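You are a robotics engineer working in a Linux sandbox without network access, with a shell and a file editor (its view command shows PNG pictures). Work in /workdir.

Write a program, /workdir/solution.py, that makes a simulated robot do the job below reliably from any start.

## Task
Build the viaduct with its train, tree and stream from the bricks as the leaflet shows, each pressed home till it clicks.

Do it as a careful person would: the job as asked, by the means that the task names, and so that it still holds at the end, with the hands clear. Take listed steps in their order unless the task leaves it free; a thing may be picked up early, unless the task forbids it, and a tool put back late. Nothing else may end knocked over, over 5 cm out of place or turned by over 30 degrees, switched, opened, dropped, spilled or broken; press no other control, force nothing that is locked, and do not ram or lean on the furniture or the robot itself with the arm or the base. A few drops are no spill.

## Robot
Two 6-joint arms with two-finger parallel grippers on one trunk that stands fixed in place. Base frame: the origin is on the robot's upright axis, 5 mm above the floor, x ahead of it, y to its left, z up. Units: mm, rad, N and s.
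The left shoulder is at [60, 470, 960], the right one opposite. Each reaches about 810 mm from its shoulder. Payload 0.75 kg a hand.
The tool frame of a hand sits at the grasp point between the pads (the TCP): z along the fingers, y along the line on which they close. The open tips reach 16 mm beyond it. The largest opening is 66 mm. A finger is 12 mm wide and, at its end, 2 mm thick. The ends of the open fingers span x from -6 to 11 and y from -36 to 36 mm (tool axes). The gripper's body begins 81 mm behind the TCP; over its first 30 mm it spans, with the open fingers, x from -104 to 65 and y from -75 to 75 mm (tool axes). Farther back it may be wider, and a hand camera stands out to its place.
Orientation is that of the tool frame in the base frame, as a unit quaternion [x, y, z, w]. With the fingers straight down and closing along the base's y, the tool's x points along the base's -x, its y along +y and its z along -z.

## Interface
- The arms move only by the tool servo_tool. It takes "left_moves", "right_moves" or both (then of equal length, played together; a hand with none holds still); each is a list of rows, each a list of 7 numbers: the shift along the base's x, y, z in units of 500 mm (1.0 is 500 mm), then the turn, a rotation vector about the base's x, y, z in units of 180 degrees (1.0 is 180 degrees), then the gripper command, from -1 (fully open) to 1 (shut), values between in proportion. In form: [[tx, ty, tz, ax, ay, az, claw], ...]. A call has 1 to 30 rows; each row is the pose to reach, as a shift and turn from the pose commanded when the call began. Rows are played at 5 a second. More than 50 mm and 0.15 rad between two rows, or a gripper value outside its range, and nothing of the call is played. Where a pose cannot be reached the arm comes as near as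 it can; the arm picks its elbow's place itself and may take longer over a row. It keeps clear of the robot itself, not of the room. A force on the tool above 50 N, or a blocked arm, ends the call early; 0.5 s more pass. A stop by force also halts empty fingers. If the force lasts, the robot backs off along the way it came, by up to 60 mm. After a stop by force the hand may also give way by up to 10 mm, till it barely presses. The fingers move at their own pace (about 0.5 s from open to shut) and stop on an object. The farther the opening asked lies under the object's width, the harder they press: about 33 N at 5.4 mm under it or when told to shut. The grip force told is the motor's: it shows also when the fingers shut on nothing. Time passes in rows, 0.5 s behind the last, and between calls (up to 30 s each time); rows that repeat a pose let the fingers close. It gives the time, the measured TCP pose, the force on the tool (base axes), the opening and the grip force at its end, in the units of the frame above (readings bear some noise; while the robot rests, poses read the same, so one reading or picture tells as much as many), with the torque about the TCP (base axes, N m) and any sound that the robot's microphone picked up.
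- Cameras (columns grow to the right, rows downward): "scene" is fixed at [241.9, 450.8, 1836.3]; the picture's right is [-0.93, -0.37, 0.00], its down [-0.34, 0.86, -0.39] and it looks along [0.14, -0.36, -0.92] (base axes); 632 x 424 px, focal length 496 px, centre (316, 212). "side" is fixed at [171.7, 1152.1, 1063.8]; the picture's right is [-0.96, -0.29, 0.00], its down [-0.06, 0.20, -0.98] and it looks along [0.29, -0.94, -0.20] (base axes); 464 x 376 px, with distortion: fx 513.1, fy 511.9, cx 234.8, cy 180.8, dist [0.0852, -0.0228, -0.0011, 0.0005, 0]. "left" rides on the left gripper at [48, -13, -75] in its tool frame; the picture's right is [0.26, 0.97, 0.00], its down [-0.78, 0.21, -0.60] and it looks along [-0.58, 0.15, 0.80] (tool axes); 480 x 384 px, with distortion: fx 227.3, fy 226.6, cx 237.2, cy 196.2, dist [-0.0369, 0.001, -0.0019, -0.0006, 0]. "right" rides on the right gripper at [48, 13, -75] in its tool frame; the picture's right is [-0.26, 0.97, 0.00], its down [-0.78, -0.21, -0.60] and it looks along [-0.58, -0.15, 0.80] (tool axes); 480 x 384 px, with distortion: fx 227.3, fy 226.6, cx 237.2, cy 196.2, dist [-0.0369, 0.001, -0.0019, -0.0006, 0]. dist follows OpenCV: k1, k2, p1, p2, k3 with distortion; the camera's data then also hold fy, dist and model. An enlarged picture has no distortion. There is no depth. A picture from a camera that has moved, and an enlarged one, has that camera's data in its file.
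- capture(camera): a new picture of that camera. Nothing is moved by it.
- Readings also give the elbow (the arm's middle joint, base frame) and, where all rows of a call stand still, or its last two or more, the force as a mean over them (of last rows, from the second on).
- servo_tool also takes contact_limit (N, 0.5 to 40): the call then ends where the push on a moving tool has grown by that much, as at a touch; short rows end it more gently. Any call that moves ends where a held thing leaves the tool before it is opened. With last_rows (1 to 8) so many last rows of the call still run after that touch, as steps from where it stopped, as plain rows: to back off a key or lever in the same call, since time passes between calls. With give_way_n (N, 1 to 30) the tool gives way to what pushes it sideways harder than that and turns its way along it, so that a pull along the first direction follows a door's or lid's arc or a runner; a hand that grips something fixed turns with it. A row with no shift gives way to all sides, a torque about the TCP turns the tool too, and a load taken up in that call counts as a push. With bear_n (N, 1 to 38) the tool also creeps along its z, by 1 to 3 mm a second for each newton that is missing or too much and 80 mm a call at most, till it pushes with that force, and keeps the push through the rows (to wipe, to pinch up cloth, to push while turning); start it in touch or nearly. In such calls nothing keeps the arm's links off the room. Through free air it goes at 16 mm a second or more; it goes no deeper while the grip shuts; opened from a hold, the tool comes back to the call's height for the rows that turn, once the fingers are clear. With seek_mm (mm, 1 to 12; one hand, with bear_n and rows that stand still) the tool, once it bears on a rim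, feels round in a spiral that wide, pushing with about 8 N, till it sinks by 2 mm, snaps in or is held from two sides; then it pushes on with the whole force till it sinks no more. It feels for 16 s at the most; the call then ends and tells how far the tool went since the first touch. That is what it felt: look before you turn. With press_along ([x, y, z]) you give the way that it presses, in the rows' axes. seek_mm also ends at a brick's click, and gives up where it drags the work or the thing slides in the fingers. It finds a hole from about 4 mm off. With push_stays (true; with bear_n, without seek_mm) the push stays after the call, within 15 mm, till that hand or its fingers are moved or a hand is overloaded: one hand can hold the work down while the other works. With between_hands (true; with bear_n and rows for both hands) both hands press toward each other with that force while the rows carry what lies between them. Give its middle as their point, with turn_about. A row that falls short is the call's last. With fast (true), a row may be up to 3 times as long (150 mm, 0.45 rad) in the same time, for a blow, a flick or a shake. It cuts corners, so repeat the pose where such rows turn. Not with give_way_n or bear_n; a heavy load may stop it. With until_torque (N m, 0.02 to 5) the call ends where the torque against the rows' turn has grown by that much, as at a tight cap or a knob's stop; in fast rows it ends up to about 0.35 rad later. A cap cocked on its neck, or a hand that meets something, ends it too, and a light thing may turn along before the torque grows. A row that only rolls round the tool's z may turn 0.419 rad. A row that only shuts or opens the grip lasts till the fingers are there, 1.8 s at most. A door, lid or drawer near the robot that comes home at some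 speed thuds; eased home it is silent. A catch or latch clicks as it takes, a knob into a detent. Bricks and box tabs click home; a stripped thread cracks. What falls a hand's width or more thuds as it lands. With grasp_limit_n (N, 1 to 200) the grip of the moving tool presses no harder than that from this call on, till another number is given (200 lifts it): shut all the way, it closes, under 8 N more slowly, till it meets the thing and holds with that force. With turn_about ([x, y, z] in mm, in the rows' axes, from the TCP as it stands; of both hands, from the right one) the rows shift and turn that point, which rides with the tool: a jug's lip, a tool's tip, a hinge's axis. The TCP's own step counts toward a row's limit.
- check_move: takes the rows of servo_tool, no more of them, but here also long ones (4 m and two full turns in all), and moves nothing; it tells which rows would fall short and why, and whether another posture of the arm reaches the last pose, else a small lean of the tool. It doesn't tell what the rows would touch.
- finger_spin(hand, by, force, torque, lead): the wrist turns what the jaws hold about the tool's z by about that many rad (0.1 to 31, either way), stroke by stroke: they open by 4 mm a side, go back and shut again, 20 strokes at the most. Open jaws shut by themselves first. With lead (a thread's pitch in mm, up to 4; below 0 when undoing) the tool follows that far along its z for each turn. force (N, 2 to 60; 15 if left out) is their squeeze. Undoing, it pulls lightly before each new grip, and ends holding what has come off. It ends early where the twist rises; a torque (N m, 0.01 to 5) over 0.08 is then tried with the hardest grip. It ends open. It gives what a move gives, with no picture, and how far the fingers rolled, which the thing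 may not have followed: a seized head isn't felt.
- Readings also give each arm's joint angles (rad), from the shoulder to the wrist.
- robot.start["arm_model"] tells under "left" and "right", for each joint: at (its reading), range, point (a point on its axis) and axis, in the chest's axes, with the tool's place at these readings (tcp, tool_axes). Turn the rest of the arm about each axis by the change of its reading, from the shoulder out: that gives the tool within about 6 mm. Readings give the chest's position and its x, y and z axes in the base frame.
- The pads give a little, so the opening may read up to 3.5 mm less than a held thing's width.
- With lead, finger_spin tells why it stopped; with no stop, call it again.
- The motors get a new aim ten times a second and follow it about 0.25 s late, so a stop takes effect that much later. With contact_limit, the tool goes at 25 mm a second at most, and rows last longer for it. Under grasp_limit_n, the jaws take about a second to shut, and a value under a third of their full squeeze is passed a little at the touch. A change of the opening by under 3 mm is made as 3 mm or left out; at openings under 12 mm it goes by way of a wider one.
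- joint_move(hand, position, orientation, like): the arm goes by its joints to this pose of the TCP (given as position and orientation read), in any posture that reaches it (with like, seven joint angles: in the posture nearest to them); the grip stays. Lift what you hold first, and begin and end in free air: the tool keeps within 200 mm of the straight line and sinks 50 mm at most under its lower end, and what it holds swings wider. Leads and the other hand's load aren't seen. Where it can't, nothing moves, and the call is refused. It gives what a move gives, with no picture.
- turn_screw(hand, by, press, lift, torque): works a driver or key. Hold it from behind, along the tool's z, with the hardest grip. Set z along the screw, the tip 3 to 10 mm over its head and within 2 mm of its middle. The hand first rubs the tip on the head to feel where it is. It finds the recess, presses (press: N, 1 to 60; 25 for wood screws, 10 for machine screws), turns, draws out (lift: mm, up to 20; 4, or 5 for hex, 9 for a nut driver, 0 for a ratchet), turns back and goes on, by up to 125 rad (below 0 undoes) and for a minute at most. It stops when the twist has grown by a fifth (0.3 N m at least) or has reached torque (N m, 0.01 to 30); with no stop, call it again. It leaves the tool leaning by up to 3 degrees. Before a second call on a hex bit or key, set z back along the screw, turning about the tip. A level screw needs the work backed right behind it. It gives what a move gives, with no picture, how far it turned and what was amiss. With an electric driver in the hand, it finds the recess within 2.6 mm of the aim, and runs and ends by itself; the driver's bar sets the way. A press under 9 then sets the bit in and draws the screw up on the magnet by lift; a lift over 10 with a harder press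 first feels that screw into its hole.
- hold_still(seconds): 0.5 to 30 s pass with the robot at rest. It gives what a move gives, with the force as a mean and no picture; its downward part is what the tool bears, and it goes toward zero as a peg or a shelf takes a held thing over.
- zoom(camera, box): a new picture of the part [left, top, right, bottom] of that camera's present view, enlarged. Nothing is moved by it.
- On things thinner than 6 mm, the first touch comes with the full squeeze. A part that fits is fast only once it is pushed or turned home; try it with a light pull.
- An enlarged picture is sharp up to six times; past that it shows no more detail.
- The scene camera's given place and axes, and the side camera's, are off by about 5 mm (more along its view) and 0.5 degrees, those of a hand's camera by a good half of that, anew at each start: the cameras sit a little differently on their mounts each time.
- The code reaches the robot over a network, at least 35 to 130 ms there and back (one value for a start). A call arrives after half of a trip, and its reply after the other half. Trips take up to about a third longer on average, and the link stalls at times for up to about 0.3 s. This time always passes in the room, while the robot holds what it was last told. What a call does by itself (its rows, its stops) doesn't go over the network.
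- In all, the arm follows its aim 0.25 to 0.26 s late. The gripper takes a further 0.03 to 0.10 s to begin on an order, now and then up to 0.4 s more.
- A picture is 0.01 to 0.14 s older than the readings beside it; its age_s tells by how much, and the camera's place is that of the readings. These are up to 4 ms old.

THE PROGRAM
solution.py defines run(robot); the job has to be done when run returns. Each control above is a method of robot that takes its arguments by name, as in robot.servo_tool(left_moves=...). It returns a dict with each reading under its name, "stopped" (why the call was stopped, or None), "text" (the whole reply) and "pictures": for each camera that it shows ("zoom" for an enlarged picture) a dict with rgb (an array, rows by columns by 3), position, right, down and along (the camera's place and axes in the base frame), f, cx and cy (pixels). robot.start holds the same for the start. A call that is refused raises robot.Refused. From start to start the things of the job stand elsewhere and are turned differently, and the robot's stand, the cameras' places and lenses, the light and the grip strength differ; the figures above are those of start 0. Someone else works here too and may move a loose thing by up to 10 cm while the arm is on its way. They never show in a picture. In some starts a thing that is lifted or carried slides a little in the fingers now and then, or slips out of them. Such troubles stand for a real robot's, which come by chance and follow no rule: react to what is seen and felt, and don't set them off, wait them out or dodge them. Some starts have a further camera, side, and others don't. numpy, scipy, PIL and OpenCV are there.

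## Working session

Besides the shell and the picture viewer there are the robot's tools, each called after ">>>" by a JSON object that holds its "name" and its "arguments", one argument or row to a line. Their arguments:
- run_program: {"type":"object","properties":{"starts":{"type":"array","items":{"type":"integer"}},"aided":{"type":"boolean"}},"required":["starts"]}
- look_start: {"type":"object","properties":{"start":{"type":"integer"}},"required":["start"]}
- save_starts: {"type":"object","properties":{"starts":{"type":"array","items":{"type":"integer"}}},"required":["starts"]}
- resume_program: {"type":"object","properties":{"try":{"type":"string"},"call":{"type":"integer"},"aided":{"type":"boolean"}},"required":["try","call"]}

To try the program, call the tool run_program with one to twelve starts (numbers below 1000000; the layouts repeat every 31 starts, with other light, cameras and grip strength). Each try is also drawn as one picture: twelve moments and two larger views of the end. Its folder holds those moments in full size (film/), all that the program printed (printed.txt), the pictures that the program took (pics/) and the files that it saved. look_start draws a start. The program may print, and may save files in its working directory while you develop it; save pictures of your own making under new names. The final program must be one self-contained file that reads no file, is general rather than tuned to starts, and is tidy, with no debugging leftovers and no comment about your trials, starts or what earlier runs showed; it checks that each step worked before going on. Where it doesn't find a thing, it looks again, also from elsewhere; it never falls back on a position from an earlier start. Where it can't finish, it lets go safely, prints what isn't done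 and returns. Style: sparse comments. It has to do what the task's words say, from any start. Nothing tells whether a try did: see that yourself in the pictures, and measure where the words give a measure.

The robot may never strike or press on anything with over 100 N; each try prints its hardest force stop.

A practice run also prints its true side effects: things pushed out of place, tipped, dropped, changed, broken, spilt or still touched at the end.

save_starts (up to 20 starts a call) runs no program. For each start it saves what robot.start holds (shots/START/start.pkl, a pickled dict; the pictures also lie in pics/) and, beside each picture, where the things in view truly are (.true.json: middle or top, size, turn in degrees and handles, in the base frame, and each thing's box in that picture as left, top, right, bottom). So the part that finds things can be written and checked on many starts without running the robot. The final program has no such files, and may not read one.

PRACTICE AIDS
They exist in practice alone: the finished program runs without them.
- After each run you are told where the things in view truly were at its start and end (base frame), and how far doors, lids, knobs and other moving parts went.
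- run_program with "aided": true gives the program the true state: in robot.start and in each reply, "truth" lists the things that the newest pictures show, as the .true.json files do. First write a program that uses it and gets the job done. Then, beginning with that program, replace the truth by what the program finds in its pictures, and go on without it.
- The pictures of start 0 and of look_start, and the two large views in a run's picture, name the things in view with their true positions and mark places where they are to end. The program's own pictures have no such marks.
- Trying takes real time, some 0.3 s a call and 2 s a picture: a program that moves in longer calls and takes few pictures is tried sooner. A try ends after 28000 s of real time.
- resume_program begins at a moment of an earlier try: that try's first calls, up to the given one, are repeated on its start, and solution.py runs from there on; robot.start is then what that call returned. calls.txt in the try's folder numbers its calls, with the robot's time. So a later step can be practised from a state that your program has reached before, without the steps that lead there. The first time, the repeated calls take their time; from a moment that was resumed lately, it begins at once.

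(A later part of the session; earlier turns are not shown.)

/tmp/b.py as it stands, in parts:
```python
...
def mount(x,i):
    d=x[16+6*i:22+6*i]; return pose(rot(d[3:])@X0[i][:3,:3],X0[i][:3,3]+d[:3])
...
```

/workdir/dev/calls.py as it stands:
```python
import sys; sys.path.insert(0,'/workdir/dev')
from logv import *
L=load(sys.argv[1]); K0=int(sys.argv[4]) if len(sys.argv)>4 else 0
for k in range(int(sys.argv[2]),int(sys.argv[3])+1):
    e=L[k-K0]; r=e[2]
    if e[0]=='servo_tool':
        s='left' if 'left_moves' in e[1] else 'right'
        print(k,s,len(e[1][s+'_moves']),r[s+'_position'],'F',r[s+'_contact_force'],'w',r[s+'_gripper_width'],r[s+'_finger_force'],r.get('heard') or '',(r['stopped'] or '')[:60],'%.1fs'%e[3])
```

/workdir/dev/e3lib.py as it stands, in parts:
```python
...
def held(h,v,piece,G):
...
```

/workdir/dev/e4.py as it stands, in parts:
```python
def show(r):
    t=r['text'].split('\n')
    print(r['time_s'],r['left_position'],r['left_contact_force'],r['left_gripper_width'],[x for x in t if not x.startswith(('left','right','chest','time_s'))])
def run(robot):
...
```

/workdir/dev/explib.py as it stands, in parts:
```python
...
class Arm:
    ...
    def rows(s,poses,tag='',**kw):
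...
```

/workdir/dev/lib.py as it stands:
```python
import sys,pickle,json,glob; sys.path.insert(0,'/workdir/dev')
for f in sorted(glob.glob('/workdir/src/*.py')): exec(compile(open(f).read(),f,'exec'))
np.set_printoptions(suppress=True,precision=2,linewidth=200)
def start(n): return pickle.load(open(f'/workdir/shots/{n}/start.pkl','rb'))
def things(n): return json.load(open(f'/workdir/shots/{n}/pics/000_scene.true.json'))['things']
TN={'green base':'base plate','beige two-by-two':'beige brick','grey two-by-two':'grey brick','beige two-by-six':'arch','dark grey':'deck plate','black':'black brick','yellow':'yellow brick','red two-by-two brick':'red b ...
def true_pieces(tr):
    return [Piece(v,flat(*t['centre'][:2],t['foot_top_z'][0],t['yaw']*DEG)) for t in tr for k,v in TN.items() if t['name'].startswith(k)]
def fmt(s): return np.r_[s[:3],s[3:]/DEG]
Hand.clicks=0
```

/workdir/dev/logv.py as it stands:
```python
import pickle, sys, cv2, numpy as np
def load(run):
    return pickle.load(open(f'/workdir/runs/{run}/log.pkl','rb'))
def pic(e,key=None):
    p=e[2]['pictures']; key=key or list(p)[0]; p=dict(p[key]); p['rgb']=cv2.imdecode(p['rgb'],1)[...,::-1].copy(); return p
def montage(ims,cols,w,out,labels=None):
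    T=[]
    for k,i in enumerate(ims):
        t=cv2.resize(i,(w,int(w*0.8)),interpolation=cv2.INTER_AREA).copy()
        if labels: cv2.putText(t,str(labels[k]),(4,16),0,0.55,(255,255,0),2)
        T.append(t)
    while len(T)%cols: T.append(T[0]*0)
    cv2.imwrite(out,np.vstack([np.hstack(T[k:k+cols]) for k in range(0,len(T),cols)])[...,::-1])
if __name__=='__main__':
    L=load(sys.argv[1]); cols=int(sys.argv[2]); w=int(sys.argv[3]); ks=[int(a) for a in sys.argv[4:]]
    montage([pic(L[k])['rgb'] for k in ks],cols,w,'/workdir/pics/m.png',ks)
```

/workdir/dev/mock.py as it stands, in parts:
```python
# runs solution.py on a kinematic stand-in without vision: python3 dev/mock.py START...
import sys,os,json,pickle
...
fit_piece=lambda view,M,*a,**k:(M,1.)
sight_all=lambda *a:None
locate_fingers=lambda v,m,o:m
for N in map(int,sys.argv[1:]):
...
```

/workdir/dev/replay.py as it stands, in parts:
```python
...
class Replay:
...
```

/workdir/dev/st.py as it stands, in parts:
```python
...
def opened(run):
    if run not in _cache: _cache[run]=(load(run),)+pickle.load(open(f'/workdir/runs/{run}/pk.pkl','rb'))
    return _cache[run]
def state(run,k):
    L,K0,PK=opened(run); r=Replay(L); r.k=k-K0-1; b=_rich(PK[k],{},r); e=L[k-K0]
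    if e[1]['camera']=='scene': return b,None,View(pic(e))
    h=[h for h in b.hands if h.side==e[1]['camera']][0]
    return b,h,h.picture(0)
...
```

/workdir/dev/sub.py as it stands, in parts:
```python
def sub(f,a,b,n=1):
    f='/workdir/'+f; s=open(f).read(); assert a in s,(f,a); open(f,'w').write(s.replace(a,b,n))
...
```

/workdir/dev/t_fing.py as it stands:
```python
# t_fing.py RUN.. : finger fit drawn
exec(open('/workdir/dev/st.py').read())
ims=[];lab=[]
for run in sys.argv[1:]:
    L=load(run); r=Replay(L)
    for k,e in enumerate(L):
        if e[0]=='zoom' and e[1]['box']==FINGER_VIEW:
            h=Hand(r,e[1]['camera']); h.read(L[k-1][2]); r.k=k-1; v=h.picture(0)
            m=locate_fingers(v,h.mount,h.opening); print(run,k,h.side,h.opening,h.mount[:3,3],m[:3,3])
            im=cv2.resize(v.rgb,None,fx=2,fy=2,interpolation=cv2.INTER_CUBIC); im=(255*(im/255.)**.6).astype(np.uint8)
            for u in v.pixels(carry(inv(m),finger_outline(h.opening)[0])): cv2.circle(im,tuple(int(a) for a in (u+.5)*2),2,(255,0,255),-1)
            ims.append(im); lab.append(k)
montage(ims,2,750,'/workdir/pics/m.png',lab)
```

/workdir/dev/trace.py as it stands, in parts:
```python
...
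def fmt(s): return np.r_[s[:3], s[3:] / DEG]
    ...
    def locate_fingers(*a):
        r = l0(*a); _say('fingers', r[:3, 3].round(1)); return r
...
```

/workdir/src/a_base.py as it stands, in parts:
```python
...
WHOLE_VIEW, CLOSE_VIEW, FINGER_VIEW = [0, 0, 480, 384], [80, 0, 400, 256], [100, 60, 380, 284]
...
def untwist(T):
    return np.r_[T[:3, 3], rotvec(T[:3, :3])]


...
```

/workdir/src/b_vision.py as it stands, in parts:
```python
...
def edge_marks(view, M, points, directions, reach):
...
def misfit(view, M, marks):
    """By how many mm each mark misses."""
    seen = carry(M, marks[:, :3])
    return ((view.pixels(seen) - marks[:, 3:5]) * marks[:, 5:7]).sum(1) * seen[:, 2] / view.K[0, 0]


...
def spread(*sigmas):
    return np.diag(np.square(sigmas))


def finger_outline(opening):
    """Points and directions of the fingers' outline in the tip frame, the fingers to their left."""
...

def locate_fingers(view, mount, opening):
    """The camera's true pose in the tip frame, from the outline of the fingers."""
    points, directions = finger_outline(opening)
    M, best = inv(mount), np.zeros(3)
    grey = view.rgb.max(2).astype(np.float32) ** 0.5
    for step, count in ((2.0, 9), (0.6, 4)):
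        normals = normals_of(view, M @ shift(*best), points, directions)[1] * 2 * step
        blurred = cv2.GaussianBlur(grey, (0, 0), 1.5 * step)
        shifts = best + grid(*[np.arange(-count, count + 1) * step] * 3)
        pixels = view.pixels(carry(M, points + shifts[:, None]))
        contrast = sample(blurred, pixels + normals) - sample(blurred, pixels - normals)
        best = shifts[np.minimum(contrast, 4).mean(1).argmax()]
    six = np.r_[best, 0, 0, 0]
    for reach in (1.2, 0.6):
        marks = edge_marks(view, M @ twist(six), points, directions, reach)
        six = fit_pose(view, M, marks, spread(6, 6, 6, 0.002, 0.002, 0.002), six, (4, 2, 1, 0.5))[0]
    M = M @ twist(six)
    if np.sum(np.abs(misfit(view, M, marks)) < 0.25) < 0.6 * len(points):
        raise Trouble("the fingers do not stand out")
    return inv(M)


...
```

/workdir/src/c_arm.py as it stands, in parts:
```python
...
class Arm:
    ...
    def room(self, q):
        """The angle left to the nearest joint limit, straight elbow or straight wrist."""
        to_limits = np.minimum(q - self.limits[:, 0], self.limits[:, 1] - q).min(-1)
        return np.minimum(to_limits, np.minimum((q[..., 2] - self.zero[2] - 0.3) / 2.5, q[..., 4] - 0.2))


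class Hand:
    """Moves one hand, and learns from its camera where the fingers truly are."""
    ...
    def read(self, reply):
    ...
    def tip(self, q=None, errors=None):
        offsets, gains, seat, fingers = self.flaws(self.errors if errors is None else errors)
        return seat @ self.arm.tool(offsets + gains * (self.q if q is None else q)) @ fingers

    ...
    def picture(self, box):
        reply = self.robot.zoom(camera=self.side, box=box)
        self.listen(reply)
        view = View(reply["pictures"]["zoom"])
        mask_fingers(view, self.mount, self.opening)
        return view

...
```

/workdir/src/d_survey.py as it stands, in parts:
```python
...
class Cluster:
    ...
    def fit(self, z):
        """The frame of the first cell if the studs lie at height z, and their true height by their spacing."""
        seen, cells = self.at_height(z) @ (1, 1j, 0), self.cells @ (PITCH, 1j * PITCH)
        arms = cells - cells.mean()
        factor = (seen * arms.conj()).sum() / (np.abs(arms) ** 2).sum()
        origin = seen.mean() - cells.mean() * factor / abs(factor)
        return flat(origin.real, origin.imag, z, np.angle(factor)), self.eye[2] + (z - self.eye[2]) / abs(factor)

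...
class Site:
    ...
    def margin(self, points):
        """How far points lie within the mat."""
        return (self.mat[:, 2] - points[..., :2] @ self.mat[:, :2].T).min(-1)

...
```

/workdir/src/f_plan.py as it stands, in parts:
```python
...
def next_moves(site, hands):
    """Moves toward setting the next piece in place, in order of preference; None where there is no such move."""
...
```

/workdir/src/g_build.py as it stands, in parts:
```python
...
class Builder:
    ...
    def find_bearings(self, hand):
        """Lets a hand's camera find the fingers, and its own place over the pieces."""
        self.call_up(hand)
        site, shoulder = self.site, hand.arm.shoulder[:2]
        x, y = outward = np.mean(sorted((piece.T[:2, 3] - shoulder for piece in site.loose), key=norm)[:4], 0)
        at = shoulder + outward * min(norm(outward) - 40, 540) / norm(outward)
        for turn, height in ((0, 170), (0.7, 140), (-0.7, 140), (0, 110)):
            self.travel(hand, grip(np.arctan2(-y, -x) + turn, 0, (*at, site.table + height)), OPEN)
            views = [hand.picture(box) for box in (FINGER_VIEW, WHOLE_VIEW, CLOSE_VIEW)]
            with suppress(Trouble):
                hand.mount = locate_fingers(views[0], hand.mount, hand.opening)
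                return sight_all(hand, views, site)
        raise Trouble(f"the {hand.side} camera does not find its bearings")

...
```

View /workdir/pics/m.png

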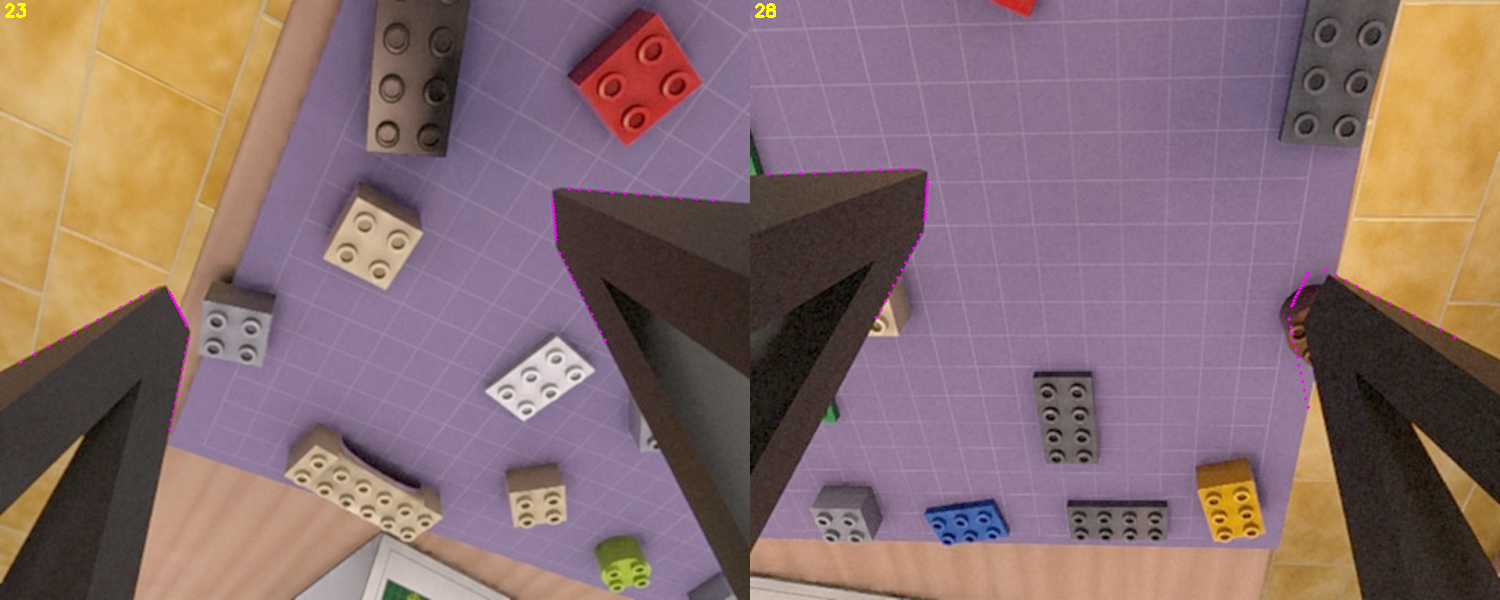

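```bash
cd /workdir; cat > /tmp/a.py <<'E'
exec(open('/workdir/dev/st.py').read())
b,h,v=state('022_start70',687)
p=b.site.loose[0]; print(p.T[:3,3],h.side,h.tip()[:3,3],h.tip()[:3,2],b.site.mat,b.site.margin(p.T[:2,3]), h.q)
for m in next_moves(b.site,b.hands):
    if m: print(m.cost,m.purpose,m.hand.side,(m.piece.T@m.grasp).round(2),m.end[:3,3]); break
E
python3 /tmp/a.py; sed -n '/^#412/,/^#530/p' runs/022_start70/trace.txt | cut -c1-130 | awk 'NR<8||NR%3==0'; python3 dev/tr.py 022_start{75,69,82,86,79,72}
```

```text
[627.24  -4.3  753.87] right [628.71  -6.29 871.8 ] [ 0.39  0.66 -0.64] [[   0.97   -0.24  667.08]
 [  -0.97    0.24 -328.33]
 [   0.24    0.97  409.56]
 [  -0.24   -0.97  267.33]] 57.43351239514618 [ 0.59  0.99  0.8   0.62  0.6  -0.8 ]
13.61577505475561 drag right [[ -0.32  -0.87   0.38 627.24]
 [ -0.56   0.5    0.66  -4.3 ]
 [ -0.77   0.    -0.64 778.9 ]
 [  0.     0.     0.     1.  ]] [ 627.24 -109.3   753.87]
#412   gap 0.7/0.1 sh 0.93
#412 == ('red slope', 9) t=458 real=937
#415   sight red slope [-0.1  0.4  0.5] hand [ 0.   0.2 -0.2]
#415 lift left:place red slope cost 11.9 [393. 183.] 170 lean 28 -> [432. -33. 843.]
#416   reach [-2.  -0.6 -2.1]
#420   off [ 8.12 -0.61 39.65  0.33 -0.77 -0.44] hold [5.4 0.1 7.7] sh 1.00 base [422.1   1.3] F 1.0
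#422   off [ 5.54 -0.39 24.28  0.03  0.33 -0.9 ] hold [ 5.6 -0.1  7.6] sh 1.00 base [422.2   1.2] F -0.2
#426   off [-0.38  0.85  5.66 -0.26  1.9   0.28] hold [ 7.3 -0.5  5.3] sh 0.88 base [422.3   1.3] F 1.1
#432   off [-1.55  1.14  8.49  2.33 -3.57  3.27] hold [ 7.5 -0.8  2.1] sh 0.72 base [423.7  -1.4] F 9.3
#438   off [-0.66  0.87  6.15 -1.16  3.31 -0.75] hold [ 8.8 -0.   2.9] sh 0.88 base [425.7  -6.1] F 9.8
#444   off [ 3.47 -1.33  7.16  0.44 -0.75 -0.67] hold [9.4 0.1 2. ] sh 0.90 base [427.8 -16.3] F 12.3
#450   off [ 0.45  1.94  8.05  1.24 -0.97  2.16] hold [10.8 -0.   0.1] sh 0.76 base [434.6 -25.2] F 13.2
#456   off [-3.11  0.56  9.51  0.18 -0.55  1.67] hold [13.1 -0.4 -3. ] sh 0.73 base [439.5 -36.8] F 12.1
#462   off [-1.03 -2.95  8.23  1.61 -3.23 -1.07] hold [11.8 -0.7 -0. ] sh 0.84 base [443.2 -49.8] F 5.9
#468   off [-4.97 -5.9   7.35  1.86 -0.18  0.24] hold [10.3  0.2  0.8] sh 0.86 base [443.1 -51.8] F 13.5
#474   off [ -7.47 -12.62   7.23  -0.06   0.3   -1.71] hold [11.   0.2 -0. ] sh 0.94 base [443.8 -53.5] F 13.0
#480   off [ -8.27 -12.36   7.07   0.01   1.56   0.73] hold [12.1  0.6 -0.3] sh 0.80 base [450.5 -58.9] F 8.2
#486   off [ -7.61 -10.57   7.5    1.36  -1.38   0.61] hold [11.3  0.7 -1. ] sh 0.72 base [447.4 -66.1] F 9.1
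#492   off [ -8.32 -12.69   5.95  -1.27  -1.28   0.72] hold [9.2 0.9 2. ] sh 0.90 base [443.3 -62. ] F 9.7
#498   off [ -9.77 -13.2    6.39  -1.4    0.12  -1.43] hold [10.2  0.3  0.5] sh 0.88 base [443.  -59.9] F 12.2
#504   off [ -7.38 -12.05   5.57   0.33  -0.08   0.8 ] hold [8.6 0.4 2.7] sh 0.91 base [450.1 -60.5] F 13.7
#510   off [ -6.55 -11.09   5.     0.41  -2.57   2.05] hold [6.3 0.6 5.3] sh 0.91 base [453.6 -61.7] F 11.0
#514 TROUBLE it does not find its studs
#535   sight red slope [-0.3  1.   0.2] hand [ 0.6  1.4 -1.3]
#543 == ('red slope', 9) t=573 real=1250
#546   reach [-1.   1.8 -0.6]
#555 lift right:place red slope cost 3.6 [369.  13.] -120 lean 10 -> [471. -79. 843.]
#562   off [ 5.44 -0.7  22.76 -0.01 -2.32 -0.22] hold [ 2.6  0.2 12. ] sh 0.85 base [456.2 -46.7] F -0.3
#568   off [ 0.2  -0.37  6.    0.07  2.38 -0.1 ] hold [ 2.5  0.8 10.4] sh 0.79 base [457.2 -45.6] F 6.2
#574   off [ 1.16  0.2   5.2   0.76 -0.96 -1.02] hold [ 2.   0.5 11.3] sh 0.83 base [460.4 -40.3] F 9.9
#579   ! click None
#582 == ('white plate', 6.5) t=617 real=1338
#585   reach [-1.6 -1.1 -0.9]
#593   off [-0.93  1.52  5.06  0.55  0.13  0.24] hold [-7.8 -0.2  6.5] sh 0.97 base [462.3 -37.3] F 0.1
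#598   ! click None
#601 == ('blue plate', 4) t=636 real=1376
#606   reach [-1.1 -1.3  0.7]
#610 == ('blue plate', 4) t=656 real=1404
#613   reach [-1.3  0.3 -0.5]
#621   off [ 6.81  2.02 93.26 -0.13  0.04 -0.13] hold [1.4 0.1 3.4] sh 0.99 base [463.4 -35.5] F 2.8
#627   off [ 6.84  0.38 48.33  0.61 -0.17 -0.01] hold [1.6 0.  3.2] sh 1.00 base [463.6 -35.6] F 1.8
#633   off [ 5.68  0.69 10.12 -0.08  0.24  0.11] hold [1.6 0.  3.1] sh 0.95 base [463.7 -35.4] F 2.0
#639   off [ 0.11  0.03  3.63 -0.55  0.44  0.14] hold [1.6 0.  3. ] sh 0.97 base [464.5 -35.9] F 3.4
#647   ! click None
#650 == ('brown round brick', 10) t=694 real=1473
#653   reach [0.7 0.6 0.5]
#662 lift right:place brown round brick cost 3.5 [382.  27.] 30 lean 20 -> [427. -80. 760.]
#669   off [-0.09 -0.02 62.73  0.95 -0.5   0.45] hold [ 2.9  0.  11. ] sh 0.90 base [463.8 -34.5] F 1.8
#675   off [ 0.59 -0.72 15.63  0.79 -0.87  0.08] hold [ 3.2 -0.2 10.7] sh 0.88 base [463.9 -34.6] F 2.9
#681   off [ 0.35 -0.    3.29 -0.14 -0.74  0.19] hold [ 3.  -0.1 10.8] sh 0.95 base [465.  -33.9] F 3.8
#685   gap 0.2/0.1 sh 0.92
#702 survey 1 of 1 table 753.9 [465. -34.]
#719 survey 1 of 1 table 753.9 [465. -34.]
#736 survey 1 of 1 table 753.9 [465. -34.]
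#738 Traceback (most recent call last):
          ~~~~^^^^^
    ~~~~~~~~~~~~~^^
    ~~~~~~~~~~~~^^^^^^^^^^^^^^^^^^^^^^^^^^^^^^^^^^^^^^^^^^^^
    ~~~~~~~~~~~~^^
                  ^^^^^^^^^^^^^^^^^^^^^^^^^^^^^^^^^^^^^^^
#738 END real=1624
--- 022_start75
 survey 19/19 |
#28 drag r base plate c2.6 ln5 survey 19/19 | 6 6 R 7
#134 #137 T:no studs where the grey brick should be survey 16/16 | 4 6pf
#202 drag r grey c4.3 ln25 | R 4 7 9 6pf 6 5 4p
#395 lift r black c6.3 ln-22 o6 P24 o1 g-0.3/0.5 P18 g0.2/0.7 !click P24 g0.6/1.2 | 3pf 6 4 R 11f R 9pf R 9 END real=1588
--- 022_start69
 survey 19/19 | R R 10pf 4 4 R 7pf 4p R 4 5 6 4 4 6 6pf 4 5 16pf 4
#445 lift l blue plate c4.3 ln20 o10 g3.7/0.1 P18 g2.7/0.2 P24 g2.7/0.2 !click P24 g0.3/0.2 | 7 5p END real=1295
--- 022_start82
 survey 19/19 | R 6 4 5pf 4pf 5 5 7 7 4 6pf 4
#290 #292 T:no studs where the yellow brick should be survey 8/8 | 5 4 5pf 7pf 5
#425 drag l blue plate c3.7 ln20 | 15f 5 4 END real=1214
--- 022_start86
 survey 19/19 | 4 5pf 9pf 4 5
#150 drag r grey c2.7 ln20 |
#156 lift r grey c1.7 ln-12 o8 P18 o3 P18 o1 g0.6/0.2 !click P18 g0.2/0.2 | 4 6 4 4 R 7 4pf 4pf 5pf 5 5
#423 drag l blue plate c4.7 ln30 |
#430 lift l blue plate c5.1 ln20 o12 g3.7/0.1 P18 g2.7/0.1 !click P24 g0.1/0.1 |
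#477 lift l brown round c3.9 ln20 o9 !click P18 !pop g0.7/0.4 !click P18 g0.4/0.3 | 7pf END real=1266
--- 022_start79
 survey 19/19 | 9 5 7 5 R 4
#146 drag l grey c5.2 ln30 |
#151 lift l grey c2.7 ln-12 o26 !click P18 g0.1/0.3 | 4
#229 drag r arch c13.3 ln45 | 8 5 4 4 5 R 4 4 4pf R 4 15f 4
#509 #512 T:no studs where the lime round brick should be survey 1/1 |
#528 drag r lime round c9.6 ln40 | R 4 END real=1313
--- 022_start72
 survey 19/19 |
#26 #28 T:no studs where the beige brick should be survey 19/19 |
#44 S(0 -1 0 2 8 -1) lift l beige c2.9 ln-12 o9 P18 o4 P18 o1 g2.0/0.4 !click P18 g0.8/0.4 | 4 R 14 4 4pf R 4 4 R 5 4pf 10 5 5pf R
#393 lift l black c0.6 ln-0 o5 P24 o5 P24 o2 P24 o7 P24 o3 P24 o1 g-0.3/1.0 !click P18 g-0.4/0.9 | R
#465 lift l red c0.5 ln-0 o4 !click P18 !pop g-0.1/0.2 !click P18 g-0.2/0.3 | 7pf 4 16f 4pf 9 END real=1466
```

```bash
cd /workdir && python3 dev/st.py 500 022_start70 424 428 432 444 456 480; python3 dev/calls.py 022_start70 422 446; sed -n '/^#422/,/^#446/p' runs/022_start70/trace.txt | cut -c1-130; cat > /tmp/a.py <<'E'
exec(open('/workdir/dev/st.py').read())
for k in range(424,446,2):
    b,h,v=state('022_start70',k); print(k,h.q.round(3),h.arm.room(h.q).round(2),(h.command-h.q)*1000,h.trim*1000)
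E
python3 /tmp/a.py
```

```text
423 left 3 [430.9, -38.7, 876.1] F [1.5, -2.3, 0.9] w 30.4 30.9   1.8s
425 left 3 [432.7, -35.7, 870.6] F [2.8, -3.1, 1.1] w 30.4 30.2   1.8s
427 left 3 [432.4, -38.0, 870.7] F [5.0, -5.0, 8.5] w 30.4 31.5   3.0s
429 left 3 [432.4, -36.7, 870.2] F [-1.0, -0.5, 1.8] w 30.4 31.0   2.9s
431 left 3 [435.1, -38.1, 870.7] F [4.6, -4.2, 9.3] w 30.4 31.5   3.5s
433 left 3 [435.7, -40.6, 870.0] F [-5.4, 5.7, 12.2] w 30.4 31.0   3.4s
435 left 3 [435.7, -43.4, 869.8] F [-5.8, 7.1, 12.6] w 30.4 31.2   3.5s
437 left 3 [436.3, -47.1, 869.6] F [-2.3, 2.9, 9.8] w 30.4 31.2   3.5s
439 left 3 [437.1, -50.7, 870.7] F [5.1, -2.5, 11.0] w 30.4 31.0   3.8s
441 left 3 [435.0, -59.2, 870.7] F [-5.3, 7.5, 10.6] w 30.4 30.9   3.8s
443 left 3 [436.7, -59.9, 870.8] F [-5.7, 6.7, 12.3] w 30.4 31.0   4.2s
445 left 3 [440.4, -61.9, 870.4] F [0.9, 0.1, 10.6] w 30.4 31.2   3.8s
#422   off [ 5.54 -0.39 24.28  0.03  0.33 -0.9 ] hold [ 5.6 -0.1  7.6] sh 1.00 base [422.2   1.2] F -0.2
#424   off [ 5.72 -0.25 10.02 -0.07 -0.55 -0.5 ] hold [ 5.5 -0.2  7.4] sh 0.84 base [422.2   1.3] F 0.9
#426   off [-0.38  0.85  5.66 -0.26  1.9   0.28] hold [ 7.3 -0.5  5.3] sh 0.88 base [422.3   1.3] F 1.1
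#428   off [ 2.5  -0.33  5.24 -0.5  -1.04 -0.7 ] hold [ 7.1 -0.9  5.9] sh 0.84 base [422.7  -0. ] F 8.5
#430   off [ 0.65 -0.65  5.34 -0.68 -0.29 -1.52] hold [ 7.4 -1.   5.2] sh 0.88 base [422.7   0.4] F 1.8
#432   off [-1.55  1.14  8.49  2.33 -3.57  3.27] hold [ 7.5 -0.8  2.1] sh 0.72 base [423.7  -1.4] F 9.3
#434   off [-1.55  2.14  5.63 -0.44  4.15 -0.07] hold [ 8.  -0.   4.5] sh 0.73 base [424.   -2.2] F 12.2
#436   off [-1.04  0.35  5.74 -2.85  3.14 -2.73] hold [ 8.1 -1.3  3.9] sh 0.84 base [424.5  -4.1] F 12.6
#438   off [-0.66  0.87  6.15 -1.16  3.31 -0.75] hold [ 8.8 -0.   2.9] sh 0.88 base [425.7  -6.1] F 9.8
#440   off [-3.13 -0.24  7.78 -0.05 -0.7  -0.36] hold [10.1 -1.1  1.2] sh 0.94 base [425.9 -12.9] F 11.0
#442   off [ 4.94 -0.43  7.34  1.86 -0.99  0.44] hold [9.5 0.1 2. ] sh 0.90 base [426.5 -14.5] F 10.6
#444   off [ 3.47 -1.33  7.16  0.44 -0.75 -0.67] hold [9.4 0.1 2. ] sh 0.90 base [427.8 -16.3] F 12.3
#446   off [ 1.68 -0.44  6.98 -0.61  0.51 -1.18] hold [10.2 -0.8  1.4] sh 0.84 base [429.4 -18.4] F 10.6
424 [ 0.82  0.87  0.9   0.46  1.07 -1.06] 0.16 [ -3.51 -10.44  -5.52   6.69  -0.47   1.48] [0. 0. 0. 0. 0. 0.]
426 [ 0.82  0.87  0.91  0.44  1.06 -1.05] 0.17 [ -1.49 -18.15   0.8    6.3   -0.99  -1.56] [0. 0. 0. 0. 0. 0.]
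428 [ 0.81  0.85  0.98  0.5   0.99 -1.11] 0.19 [ -1.69 -10.71   1.03  -3.63   0.7   -3.31] [  0.    -8.45  16.65  10.95 -16.8  -13.31]
430 [ 0.81  0.85  0.96  0.49  1.01 -1.1 ] 0.19 [ -1.36  -3.83 -11.41   1.44   2.4    3.29] [ 0.   -2.69  2.71  1.91 -0.47 -4.19]
432 [ 0.82  0.84  0.99  0.48  0.96 -1.07] 0.2 [  0.98 -13.05  11.71  -2.57  -8.69  -8.29] [  2.87  -7.81  17.27  -5.62 -19.25   7.35]
434 [ 0.82  0.92  0.8   0.41  1.13 -1.02] 0.12 [ 4.42 15.86 -9.58 -5.2   1.4  -2.86] [  5.75  25.   -25.   -25.    25.    20.18]
436 [ 0.82  0.93  0.79  0.43  1.14 -1.02] 0.12 [ 4.05 10.98 -2.96 -6.31  0.81 -0.85] [  5.75  25.   -24.26 -17.33  23.17  13.59]
438 [ 0.82  0.95  0.75  0.43  1.15 -1.02] 0.1 [ 2.43  1.38 14.05 -0.18 -7.12 -8.06] [  5.75  25.   -25.   -12.82  24.16  11.85]
440 [ 0.81  0.9   0.89  0.52  1.01 -1.09] 0.16 [  0.7   -8.51  16.9   -2.21  -5.1  -13.47] [  1.68  -2.16  25.    18.51 -25.   -20.35]
442 [ 0.83  0.91  0.87  0.51  0.99 -1.07] 0.15 [ -1.18   5.28   3.42   0.42 -11.12 -10.02] [  5.99   8.13  12.65   8.92 -24.    -8.67]
444 [ 0.82  0.94  0.8   0.53  1.06 -1.06] 0.12 [-1.6   4.25 10.13 -3.23 -8.63 -2.03] [  0.73  23.03 -10.57   8.53   3.89  -4.22]
```

View /workdir/pics/m.png

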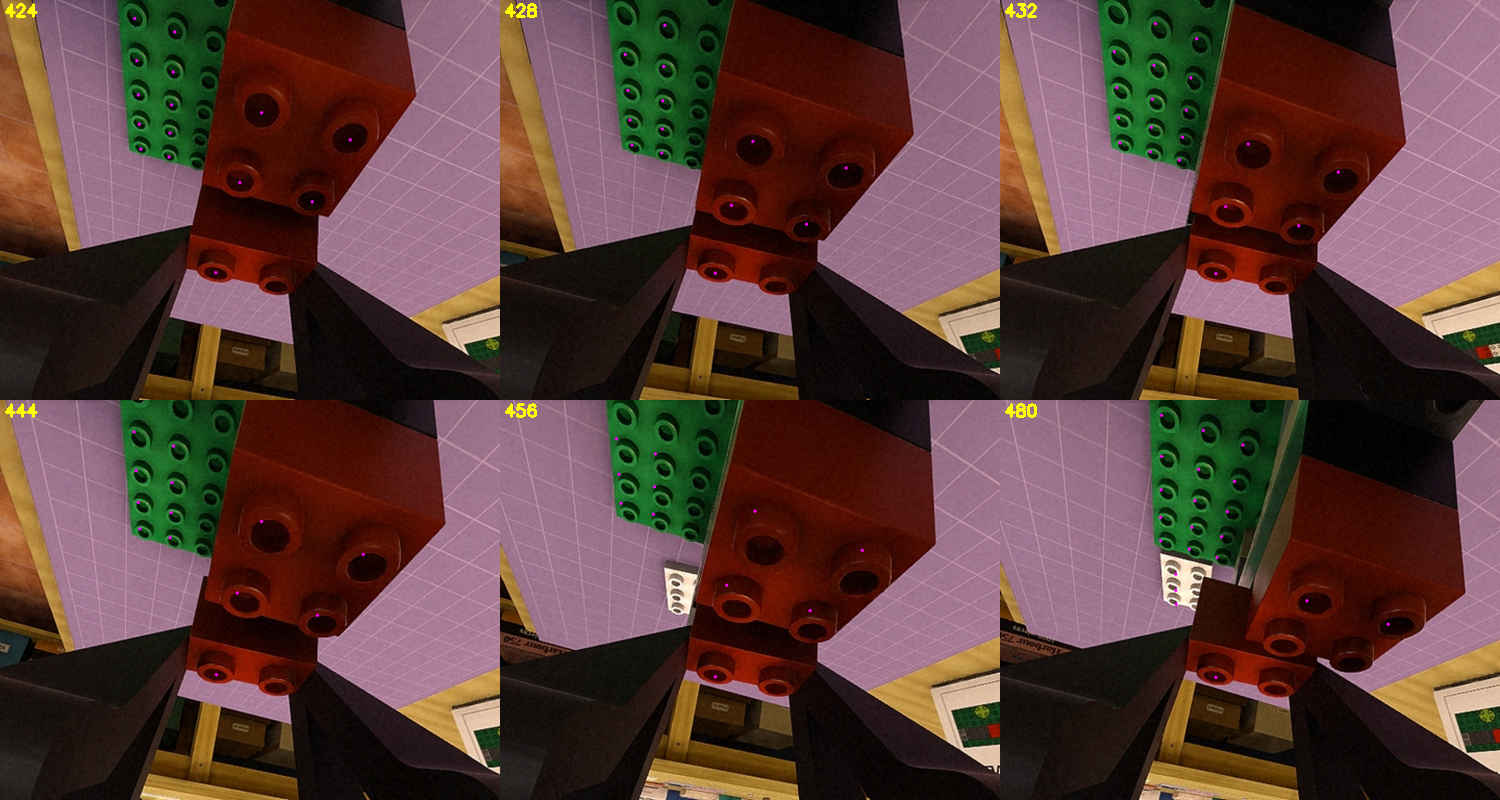

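```bash
cd /workdir && cat dev/sub.py && cat > dev/t_fing2.py <<'E'
exec(open('/workdir/dev/st.py').read())
def edges(view,m,opening):
    points,directions=finger_outline(opening); M=inv(m); out=[]
    for P,D in zip(np.array_split(points,6),np.array_split(directions,6)):
        marks=edge_marks(view,M,P,D,.6); out.append(int((np.abs(misfit(view,M,marks))<.25).sum()))
    return len(points),out
for run in sorted(glob.glob('/workdir/runs/0[12]?_*')):
    run=run.split('/')[-1]
    try: L=load(run); r=Replay(L)
    except Exception: continue
    for k,e in enumerate(L[:80]):
        if e[0]=='zoom' and e[1]['box']==FINGER_VIEW:
            try: h=Hand(r,e[1]['camera'])
            except KeyError: continue
            h.read([x[2] for x in L[:k] if 'left_position' in x[2]][-1]); r.k=k-1; v=h.picture(0)
            try: m=locate_fingers(v,h.mount,h.opening); print(run,k,h.side,(m-h.mount)[:3,3],edges(v,m,h.opening))
            except Trouble as t: print(run,k,t)
E
python3 dev/t_fing2.py
```

```text
def sub(f,a,b,n=1):
    f='/workdir/'+f; s=open(f).read(); assert a in s,(f,a); open(f,'w').write(s.replace(a,b,n))
def between(f,a,b,new):
    f='/workdir/'+f; s=open(f).read(); i=s.index(a); j=s.index(b,i+1) if b else len(s); open(f,'w').write(s[:i]+new+s[j:])
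013_start13 23 left [-1.6   1.65  3.76] (72, [12, 12, 12, 12, 12, 12])
013_start13 73 right [-0.78  0.31 -3.11] (72, [12, 12, 12, 12, 12, 12])
013_start15 23 left [4.25 2.87 7.39] (72, [11, 12, 11, 12, 12, 12])
013_start15 73 right [-1.71  1.75  3.74] (72, [12, 12, 11, 12, 12, 12])
013_start26 26 left [-6.45  3.72  4.81] (72, [9, 11, 12, 12, 12, 12])
013_start26 76 right [-4.71  1.94  3.44] (72, [11, 12, 12, 12, 12, 12])
013_start9 23 left [-1.39 -0.44  4.28] (72, [10, 12, 12, 12, 12, 12])
013_start9 73 right [0.24 3.36 0.13] (72, [12, 12, 12, 12, 12, 12])
014_start0 21 left [-0.12  0.47 -1.79] (72, [12, 12, 12, 12, 12, 12])
014_start3 23 left [-5.03  5.11  5.81] (72, [10, 12, 12, 12, 12, 12])
015_start0 21 left [-0.1   0.47 -1.85] (72, [12, 12, 12, 12, 11, 12])
015_start0 56 right [-1.46  2.72  1.27] (72, [12, 12, 12, 12, 12, 12])
015_start3 23 left [-5.02  5.11  5.79] (72, [9, 12, 12, 12, 12, 12])
015_start3 70 right [-1.98 -0.71  3.76] (72, [12, 12, 12, 12, 12, 12])
017_start0 21 left [-0.1   0.48 -1.84] (72, [12, 12, 12, 12, 12, 12])
017_start0 59 right [-1.45  2.72  1.26] (72, [12, 12, 12, 12, 11, 12])
017_start3 23 left [-5.01  5.11  5.83] (72, [10, 12, 12, 12, 12, 12])
017_start3 74 right [-1.99 -0.71  3.76] (72, [12, 12, 12, 12, 12, 12])
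018_start3 23 left [-5.03  5.11  5.81] (72, [10, 12, 12, 12, 12, 12])
018_start3 78 right [-1.98 -0.71  3.76] (72, [12, 12, 12, 12, 12, 12])
018_start4 19 left [-0.83  1.18 -0.16] (72, [12, 12, 12, 12, 12, 12])
018_start4 43 right [ 2.77  0.61 -1.98] (72, [12, 12, 12, 12, 12, 12])
020_start32 18 left [-1.61  1.87  6.08] (72, [11, 12, 12, 12, 12, 12])
020_start32 49 right [-3.09 -0.04 -3.97] (72, [12, 12, 12, 12, 12, 12])
020_start33 20 left [0.15 0.18 3.71] (72, [12, 12, 12, 12, 12, 12])
020_start43 18 left [-1.75 -1.91  3.76] (72, [11, 12, 12, 12, 12, 12])
020_start43 48 right [ 2.16  1.   -4.13] (72, [12, 12, 12, 12, 12, 12])
020_start48 19 left [-1.89  3.56  5.91] (72, [10, 12, 12, 12, 12, 12])
020_start57 20 left [ 2.02 -0.94  0.67] (72, [12, 12, 12, 12, 12, 12])
020_start61 22 left [-2.44  1.89  4.65] (72, [11, 12, 12, 12, 12, 12])
021_start33 20 right [-3.32  2.56  2.17] (72, [11, 12, 12, 12, 12, 12])
021_start33 25 left [0.15 0.18 3.7 ] (72, [12, 12, 12, 12, 12, 12])
021_start48 19 right [ 3.24  2.67 -4.05] (72, [12, 12, 12, 12, 12, 12])
021_start48 24 left [-1.9   3.57  5.89] (72, [11, 12, 12, 12, 12, 12])
021_start57 20 right [ 0.12  1.18 -0.41] (72, [12, 12, 11, 12, 12, 12])
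021_start57 25 left [ 2.02 -0.94  0.67] (72, [12, 12, 12, 12, 12, 12])
021_start61 22 right [-0.05  2.76  4.5 ] (72, [12, 12, 12, 12, 12, 12])
021_start61 27 left [-2.44  1.89  4.65] (72, [11, 12, 11, 12, 12, 12])
022_start69 21 right [-1.45  2.58  1.75] (72, [12, 12, 12, 12, 12, 12])
022_start69 26 left [-1.01 -0.01  1.35] (72, [12, 12, 12, 12, 12, 12])
022_start70 18 right [-1.25  1.03  0.57] (72, [11, 12, 12, 12, 12, 12])
022_start70 23 left [1.32 1.72 2.26] (72, [12, 12, 12, 12, 10, 12])
022_start72 19 right [ 2.68 -2.67 -0.03] (72, [12, 12, 11, 12, 12, 12])
022_start72 24 left [-7.66  3.01  2.33] (72, [11, 12, 12, 12, 12, 12])
022_start75 21 right [ 0.18 -2.66  3.4 ] (72, [12, 12, 12, 11, 12, 12])
022_start75 26 left [-2.36  2.08  0.84] (72, [12, 12, 12, 12, 12, 12])
022_start77 23 right [-1.45  1.89  0.74] (72, [12, 12, 12, 12, 12, 12])
022_start77 28 left [-2.19  1.88 -0.22] (72, [12, 12, 12, 11, 5, 9])
022_start79 19 right [-5.35  1.11  3.8 ] (72, [11, 12, 12, 12, 12, 12])
022_start79 24 left [-2.15  3.21  2.29] (72, [12, 12, 12, 12, 12, 12])
022_start82 19 right [-0.56  1.97  3.36] (72, [12, 12, 12, 12, 12, 12])
022_start82 24 left [-1.02  1.99  2.62] (72, [12, 12, 12, 12, 11, 12])
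022_start86 19 right [-9.76 -0.3   6.28] (72, [10, 12, 12, 11, 12, 12])
022_start86 24 left [-5.03  2.83  9.46] (72, [10, 12, 12, 12, 12, 12])
```

```bash
cd /workdir && cat > /tmp/e.py <<'E'
import sys; sys.path.insert(0,'/workdir/dev')
from sub import *
sub('src/b_vision.py','''def locate_fingers(view, mount, opening):
    """The camera's true pose in the tip frame, from the outline of the fingers."""''','''def locate_fingers(view, mount, opening, share):
    """The camera's true pose in the tip frame, from the outline of the fingers, of which this share must fit."""''')
sub('src/b_vision.py','< 0.6 * len(points):','< share * len(points):')
sub('src/g_build.py','for turn, height in ((0, 170), (0.7, 140), (-0.7, 140), (0, 110)):','for turn, height, share in ((0, 170, 0.94), (0.7, 140, 0.94), (-0.7, 140, 0.9), (0, 110, 0.85), (0.3, 150, 0.6)):')
sub('src/g_build.py','hand.mount, hand.opening)\n                return sight_all','hand.mount, hand.opening, share)\n                return sight_all')
sub('dev/mock.py','lambda v,m,o:m','lambda v,m,*a:m')
E
python3 /tmp/e.py; cat > dev/t_hold.py <<'E'
# t_hold.py RUN.. : hold re-estimated from the grasp-time anchor vs. as recorded
exec(open('/workdir/dev/st.py').read())
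for run in sys.argv[1:]:
    L,K0,PK=opened(run); anchor=None; rows=[]
    for k in sorted(PK):
        if L[k-K0][1]['camera']=='scene': continue
        hs=[h for h in PK[k]['hands'] if h['held']]
        if not hs:
            if rows:
                R=np.array(rows); print(run[4:],k,name[:8],len(R),'maxdiff',np.abs(R[:,:6]).max(0).round(1),'from anchor',R[np.abs(R[:,6:9]).sum(1).argmax(),6:12].round(1),'sh %.2f %.2f'%tuple(R[:,12:].min(0)))
            anchor=None; rows=[]; continue
        b,h,v=state(run,k); name=h.held.name
        if anchor is None: anchor=h.hold
        res=[]
        for H in (h.hold,anchor):
            axes=np.kron(np.eye(2),H[:3,:3]); prior=axes.T@spread(2.5,.7,2.5,.03,.08,.1 if h.held.kind.shape=='round' else .02)@axes
            M,s=fit_piece(v,inv(h.mount)@H,h.held,prior); res.append((h.mount@M,s))
        rows.append(np.r_[fmt(untwist(inv(res[0][0])@res[1][0])),fmt(untwist(inv(anchor)@res[1][0])),res[0][1],res[1][1]])
E
(python3 dev/t_hold.py 022_start70 > /tmp/o1 &  python3 dev/t_hold.py 022_start77 022_start72 > /tmp/o2; wait); cat /tmp/o1 /tmp/o2
```

```text
start70 75 beige br 12 maxdiff [0.  0.  0.  0.  0.1 0. ] from anchor [ 0.2 -0.3 -0.4 -0.1 -0.1  0.1] sh 0.93 0.93
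start70 97 beige br 5 maxdiff [0.  0.  0.  0.  0.1 0. ] from anchor [-0.1  0.2 -0.1  0.1  0.5  0.6] sh 0.97 0.97
start70 127 beige br 10 maxdiff [0.  0.  0.1 0.  0.1 0.1] from anchor [ 0.1 -0.4  0.5  0.3  0.1 -0.2] sh 0.94 0.94
start70 152 grey bri 5 maxdiff [0.  0.  0.  0.1 0.  0. ] from anchor [ 0.3 -0.2 -0.5 -0.1 -0.1  0.2] sh 0.91 0.91
start70 203 grey bri 21 maxdiff [2.7 1.3 1.5 2.6 5.6 0.8] from anchor [-0.6 -0.7  1.5 -2.1  1.9  1. ] sh 0.71 0.74
start70 237 grey bri 10 maxdiff [0.1 0.  0.  0.1 0.1 0.1] from anchor [ 2.1 -0.  -0.2  0.4 -0.9  0.5] sh 0.96 0.96
start70 266 arch 7 maxdiff [0. 0. 0. 0. 0. 0.] from anchor [ 0.1 -0.2 -0.3 -0.3 -0.3 -0.1] sh 0.99 0.99
start70 285 arch 5 maxdiff [0. 0. 0. 0. 0. 0.] from anchor [-0.2 -0.2 -0.2 -0.8 -0.   0.1] sh 0.96 0.96
start70 303 deck pla 4 maxdiff [0.  0.  0.  0.  0.1 0. ] from anchor [ 0.8 -0.  -0.5 -0.6 -0.1 -0.1] sh 0.91 0.93
start70 322 deck pla 4 maxdiff [0.  0.  0.  0.1 0.  0. ] from anchor [-0.6 -0.1 -0.4  0.2  0.4  0.1] sh 0.94 0.95
start70 349 deck pla 4 maxdiff [0. 0. 0. 0. 0. 0.] from anchor [-0.3 -0.1 -0.5 -0.9  0.1  0. ] sh 0.94 0.94
start70 369 yellow b 5 maxdiff [0.  0.  0.  0.  0.2 0. ] from anchor [-0.5  0.2 -0.6  0.6 -0.  -0.2] sh 0.96 0.97
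start70 388 black br 5 maxdiff [0.  0.1 0.1 0.1 0.2 0.1] from anchor [ 0.6 -0.2 -1.   0.3 -0.   0.1] sh 0.83 0.83
start70 412 red bric 4 maxdiff [0.  0.  0.1 0.2 0.1 0.1] from anchor [-0.   0.5 -0.5  1.  -0.3  0.4] sh 0.82 0.88
start70 535 red slop 48 maxdiff [12.6  1.6  4.   2.6  8.3  4.4] from anchor [-1.9 -0.3  0.7 -0.6  0.9 -0.6] sh 0.65 0.78
start70 582 red slop 10 maxdiff [0.1 0.3 0.3 1.  2.  0.6] from anchor [-0.2 -0.6  1.2 -0.8  4.5  0.7] sh 0.73 0.81
start70 601 white pl 5 maxdiff [0. 0. 0. 0. 0. 0.] from anchor [ 0.8 -0.2 -0.5 -0.4 -0.7 -0.1] sh 0.96 0.96
start70 644 blue pla 12 maxdiff [0.  0.  0.  0.1 0.1 0. ] from anchor [-0.5 -0.1 -0.7  0.1  0.1  0. ] sh 0.96 0.95
start70 685 brown ro 8 maxdiff [0.1 0.1 0.1 0.2 0.2 0.1] from anchor [ 1.4 -0.4 -1.  -0.3  0.2 -0.5] sh 0.90 0.90
start77 68 beige br 5 maxdiff [0. 0. 0. 0. 0. 0.] from anchor [ 0.9 -0.  -0.3 -0.3  0.4 -0.3] sh 0.99 0.99
start77 92 beige br 7 maxdiff [0.1 0.  0.  0.1 0.5 0. ] from anchor [-0.8  1.  -0.  -0.1  0.4 -0.1] sh 0.99 0.95
start77 121 beige br 4 maxdiff [0.  0.  0.1 0.  0.  0.1] from anchor [ 0.2  0.9 -0.7 -0.5  0.1 -0.3] sh 0.94 0.94
start77 149 grey bri 10 maxdiff [0.3 0.1 0.4 0.4 0.6 0.3] from anchor [ 0.8 -1.7  1.4 -3.2 -3.9 -0.5] sh 0.73 0.71
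start77 186 grey bri 11 maxdiff [0.1 0.3 0.4 0.8 0.2 0.1] from anchor [ 0.1  0.   1.8  0.8 -1.8 -0.1] sh 0.83 0.88
start77 246 grey bri 7 maxdiff [0.1 0.1 0.2 0.1 0.2 0.3] from anchor [ 0.9  0.5 -0.4 -0.3  0.4 -0.1] sh 0.89 0.89
start77 265 arch 5 maxdiff [0. 0. 0. 0. 0. 0.] from anchor [-0.2 -0.8 -0.1  0.4 -0.1 -0.2] sh 1.00 1.00
start77 313 arch 9 maxdiff [0.  0.  0.  0.1 0.  0. ] from anchor [-0.2  1.  -0.1  0.1  0.5 -0.1] sh 0.96 0.96
start72 82 beige br 14 maxdiff [0.7 0.6 0.5 1.6 1.6 0.6] from anchor [-0.6  0.4  2.2 -0.3  2.3  0.2] sh 0.74 0.78
start72 107 beige br 4 maxdiff [0.1 0.  0.  0.1 0.2 0. ] from anchor [ 0.2  0.3 -0.3 -0.6 -0.3 -0. ] sh 1.00 1.00
start72 158 beige br 14 maxdiff [0. 0. 0. 0. 0. 0.] from anchor [-0.  -0.1 -0.4 -0.9  0.8 -0.3] sh 0.97 0.99
start72 176 grey bri 4 maxdiff [0. 0. 0. 0. 0. 0.] from anchor [-0.1 -0.1  0.  -0.1  0.1  0. ] sh 0.91 0.91
start72 195 grey bri 5 maxdiff [0.  0.  0.  0.1 0.  0.1] from anchor [-0.5  0.1 -0.6  0.8 -0.3 -0.6] sh 0.96 0.96
start72 231 grey bri 4 maxdiff [0.  0.  0.  0.1 0.  0.1] from anchor [ 0.2 -0.2 -0.9  0.2  0.1 -0.2] sh 0.96 0.91
start72 248 arch 4 maxdiff [0.  0.  0.  0.1 0.  0. ] from anchor [-0.1 -0.   0.1 -0.5  0.3  0.1] sh 0.96 0.96
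start72 278 arch 5 maxdiff [0. 0. 0. 0. 0. 0.] from anchor [ 0.1  0.  -0.1 -0.5  0.  -0.1] sh 0.99 0.99
start72 296 deck pla 5 maxdiff [0.  0.  0.  0.3 0.1 0.1] from anchor [ 0.3 -0.2  0.4 -3.2  0.1  0.2] sh 0.92 0.89
start72 332 deck pla 10 maxdiff [0.1 0.  0.1 1.  0.6 0.3] from anchor [ 0.2 -0.2  0.3  0.  -3.9  0.3] sh 0.80 0.74
start72 357 deck pla 5 maxdiff [0. 0. 0. 0. 0. 0.] from anchor [ 0.2  0.1  0.1  0.6  0.1 -0.2] sh 0.91 0.91
start72 377 yellow b 6 maxdiff [0.  0.1 0.1 0.2 0.  0.2] from anchor [-0.   0.1 -0.4  0.4 -0.3 -0.2] sh 0.93 0.91
start72 448 black br 23 maxdiff [0.1 0.6 0.6 1.3 0.1 0.2] from anchor [-0.5  1.2  1.   4.1  0.2  0.3] sh 0.79 0.74
start72 483 red bric 4 maxdiff [0.  0.  0.1 0.1 0.  0. ] from anchor [ 0.2  0.1 -0.9 -0.5  0.7  0.2] sh 1.00 1.00
start72 513 red slop 8 maxdiff [1.3 0.4 2.1 0.3 1.7 0.4] from anchor [ 1.9  0.1 -1.  -0.4 -3.5 -0.1] sh 0.72 0.74
start72 543 white pl 4 maxdiff [0.  0.  0.  0.1 0.  0. ] from anchor [ 0.2 -0.1 -0.6  0.8  0.3 -0.4] sh 1.00 0.99
start72 587 blue pla 16 maxdiff [0.  0.  0.  0.1 0.  0. ] from anchor [ 1.1  0.1 -0.1  0.2 -0.2  0.2] sh 0.85 0.88
start72 611 brown ro 5 maxdiff [0.  0.  0.1 0.1 0.1 0. ] from anchor [-0.4 -0.2 -0.3 -0.1 -0.3  0.3] sh 0.95 0.95
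start72 645 lime rou 9 maxdiff [0.  0.2 0.1 0.5 0.1 0.1] from anchor [ 0.3 -0.8 -0.4  0.1 -0.3  0.4] sh 0.85 0.87
```

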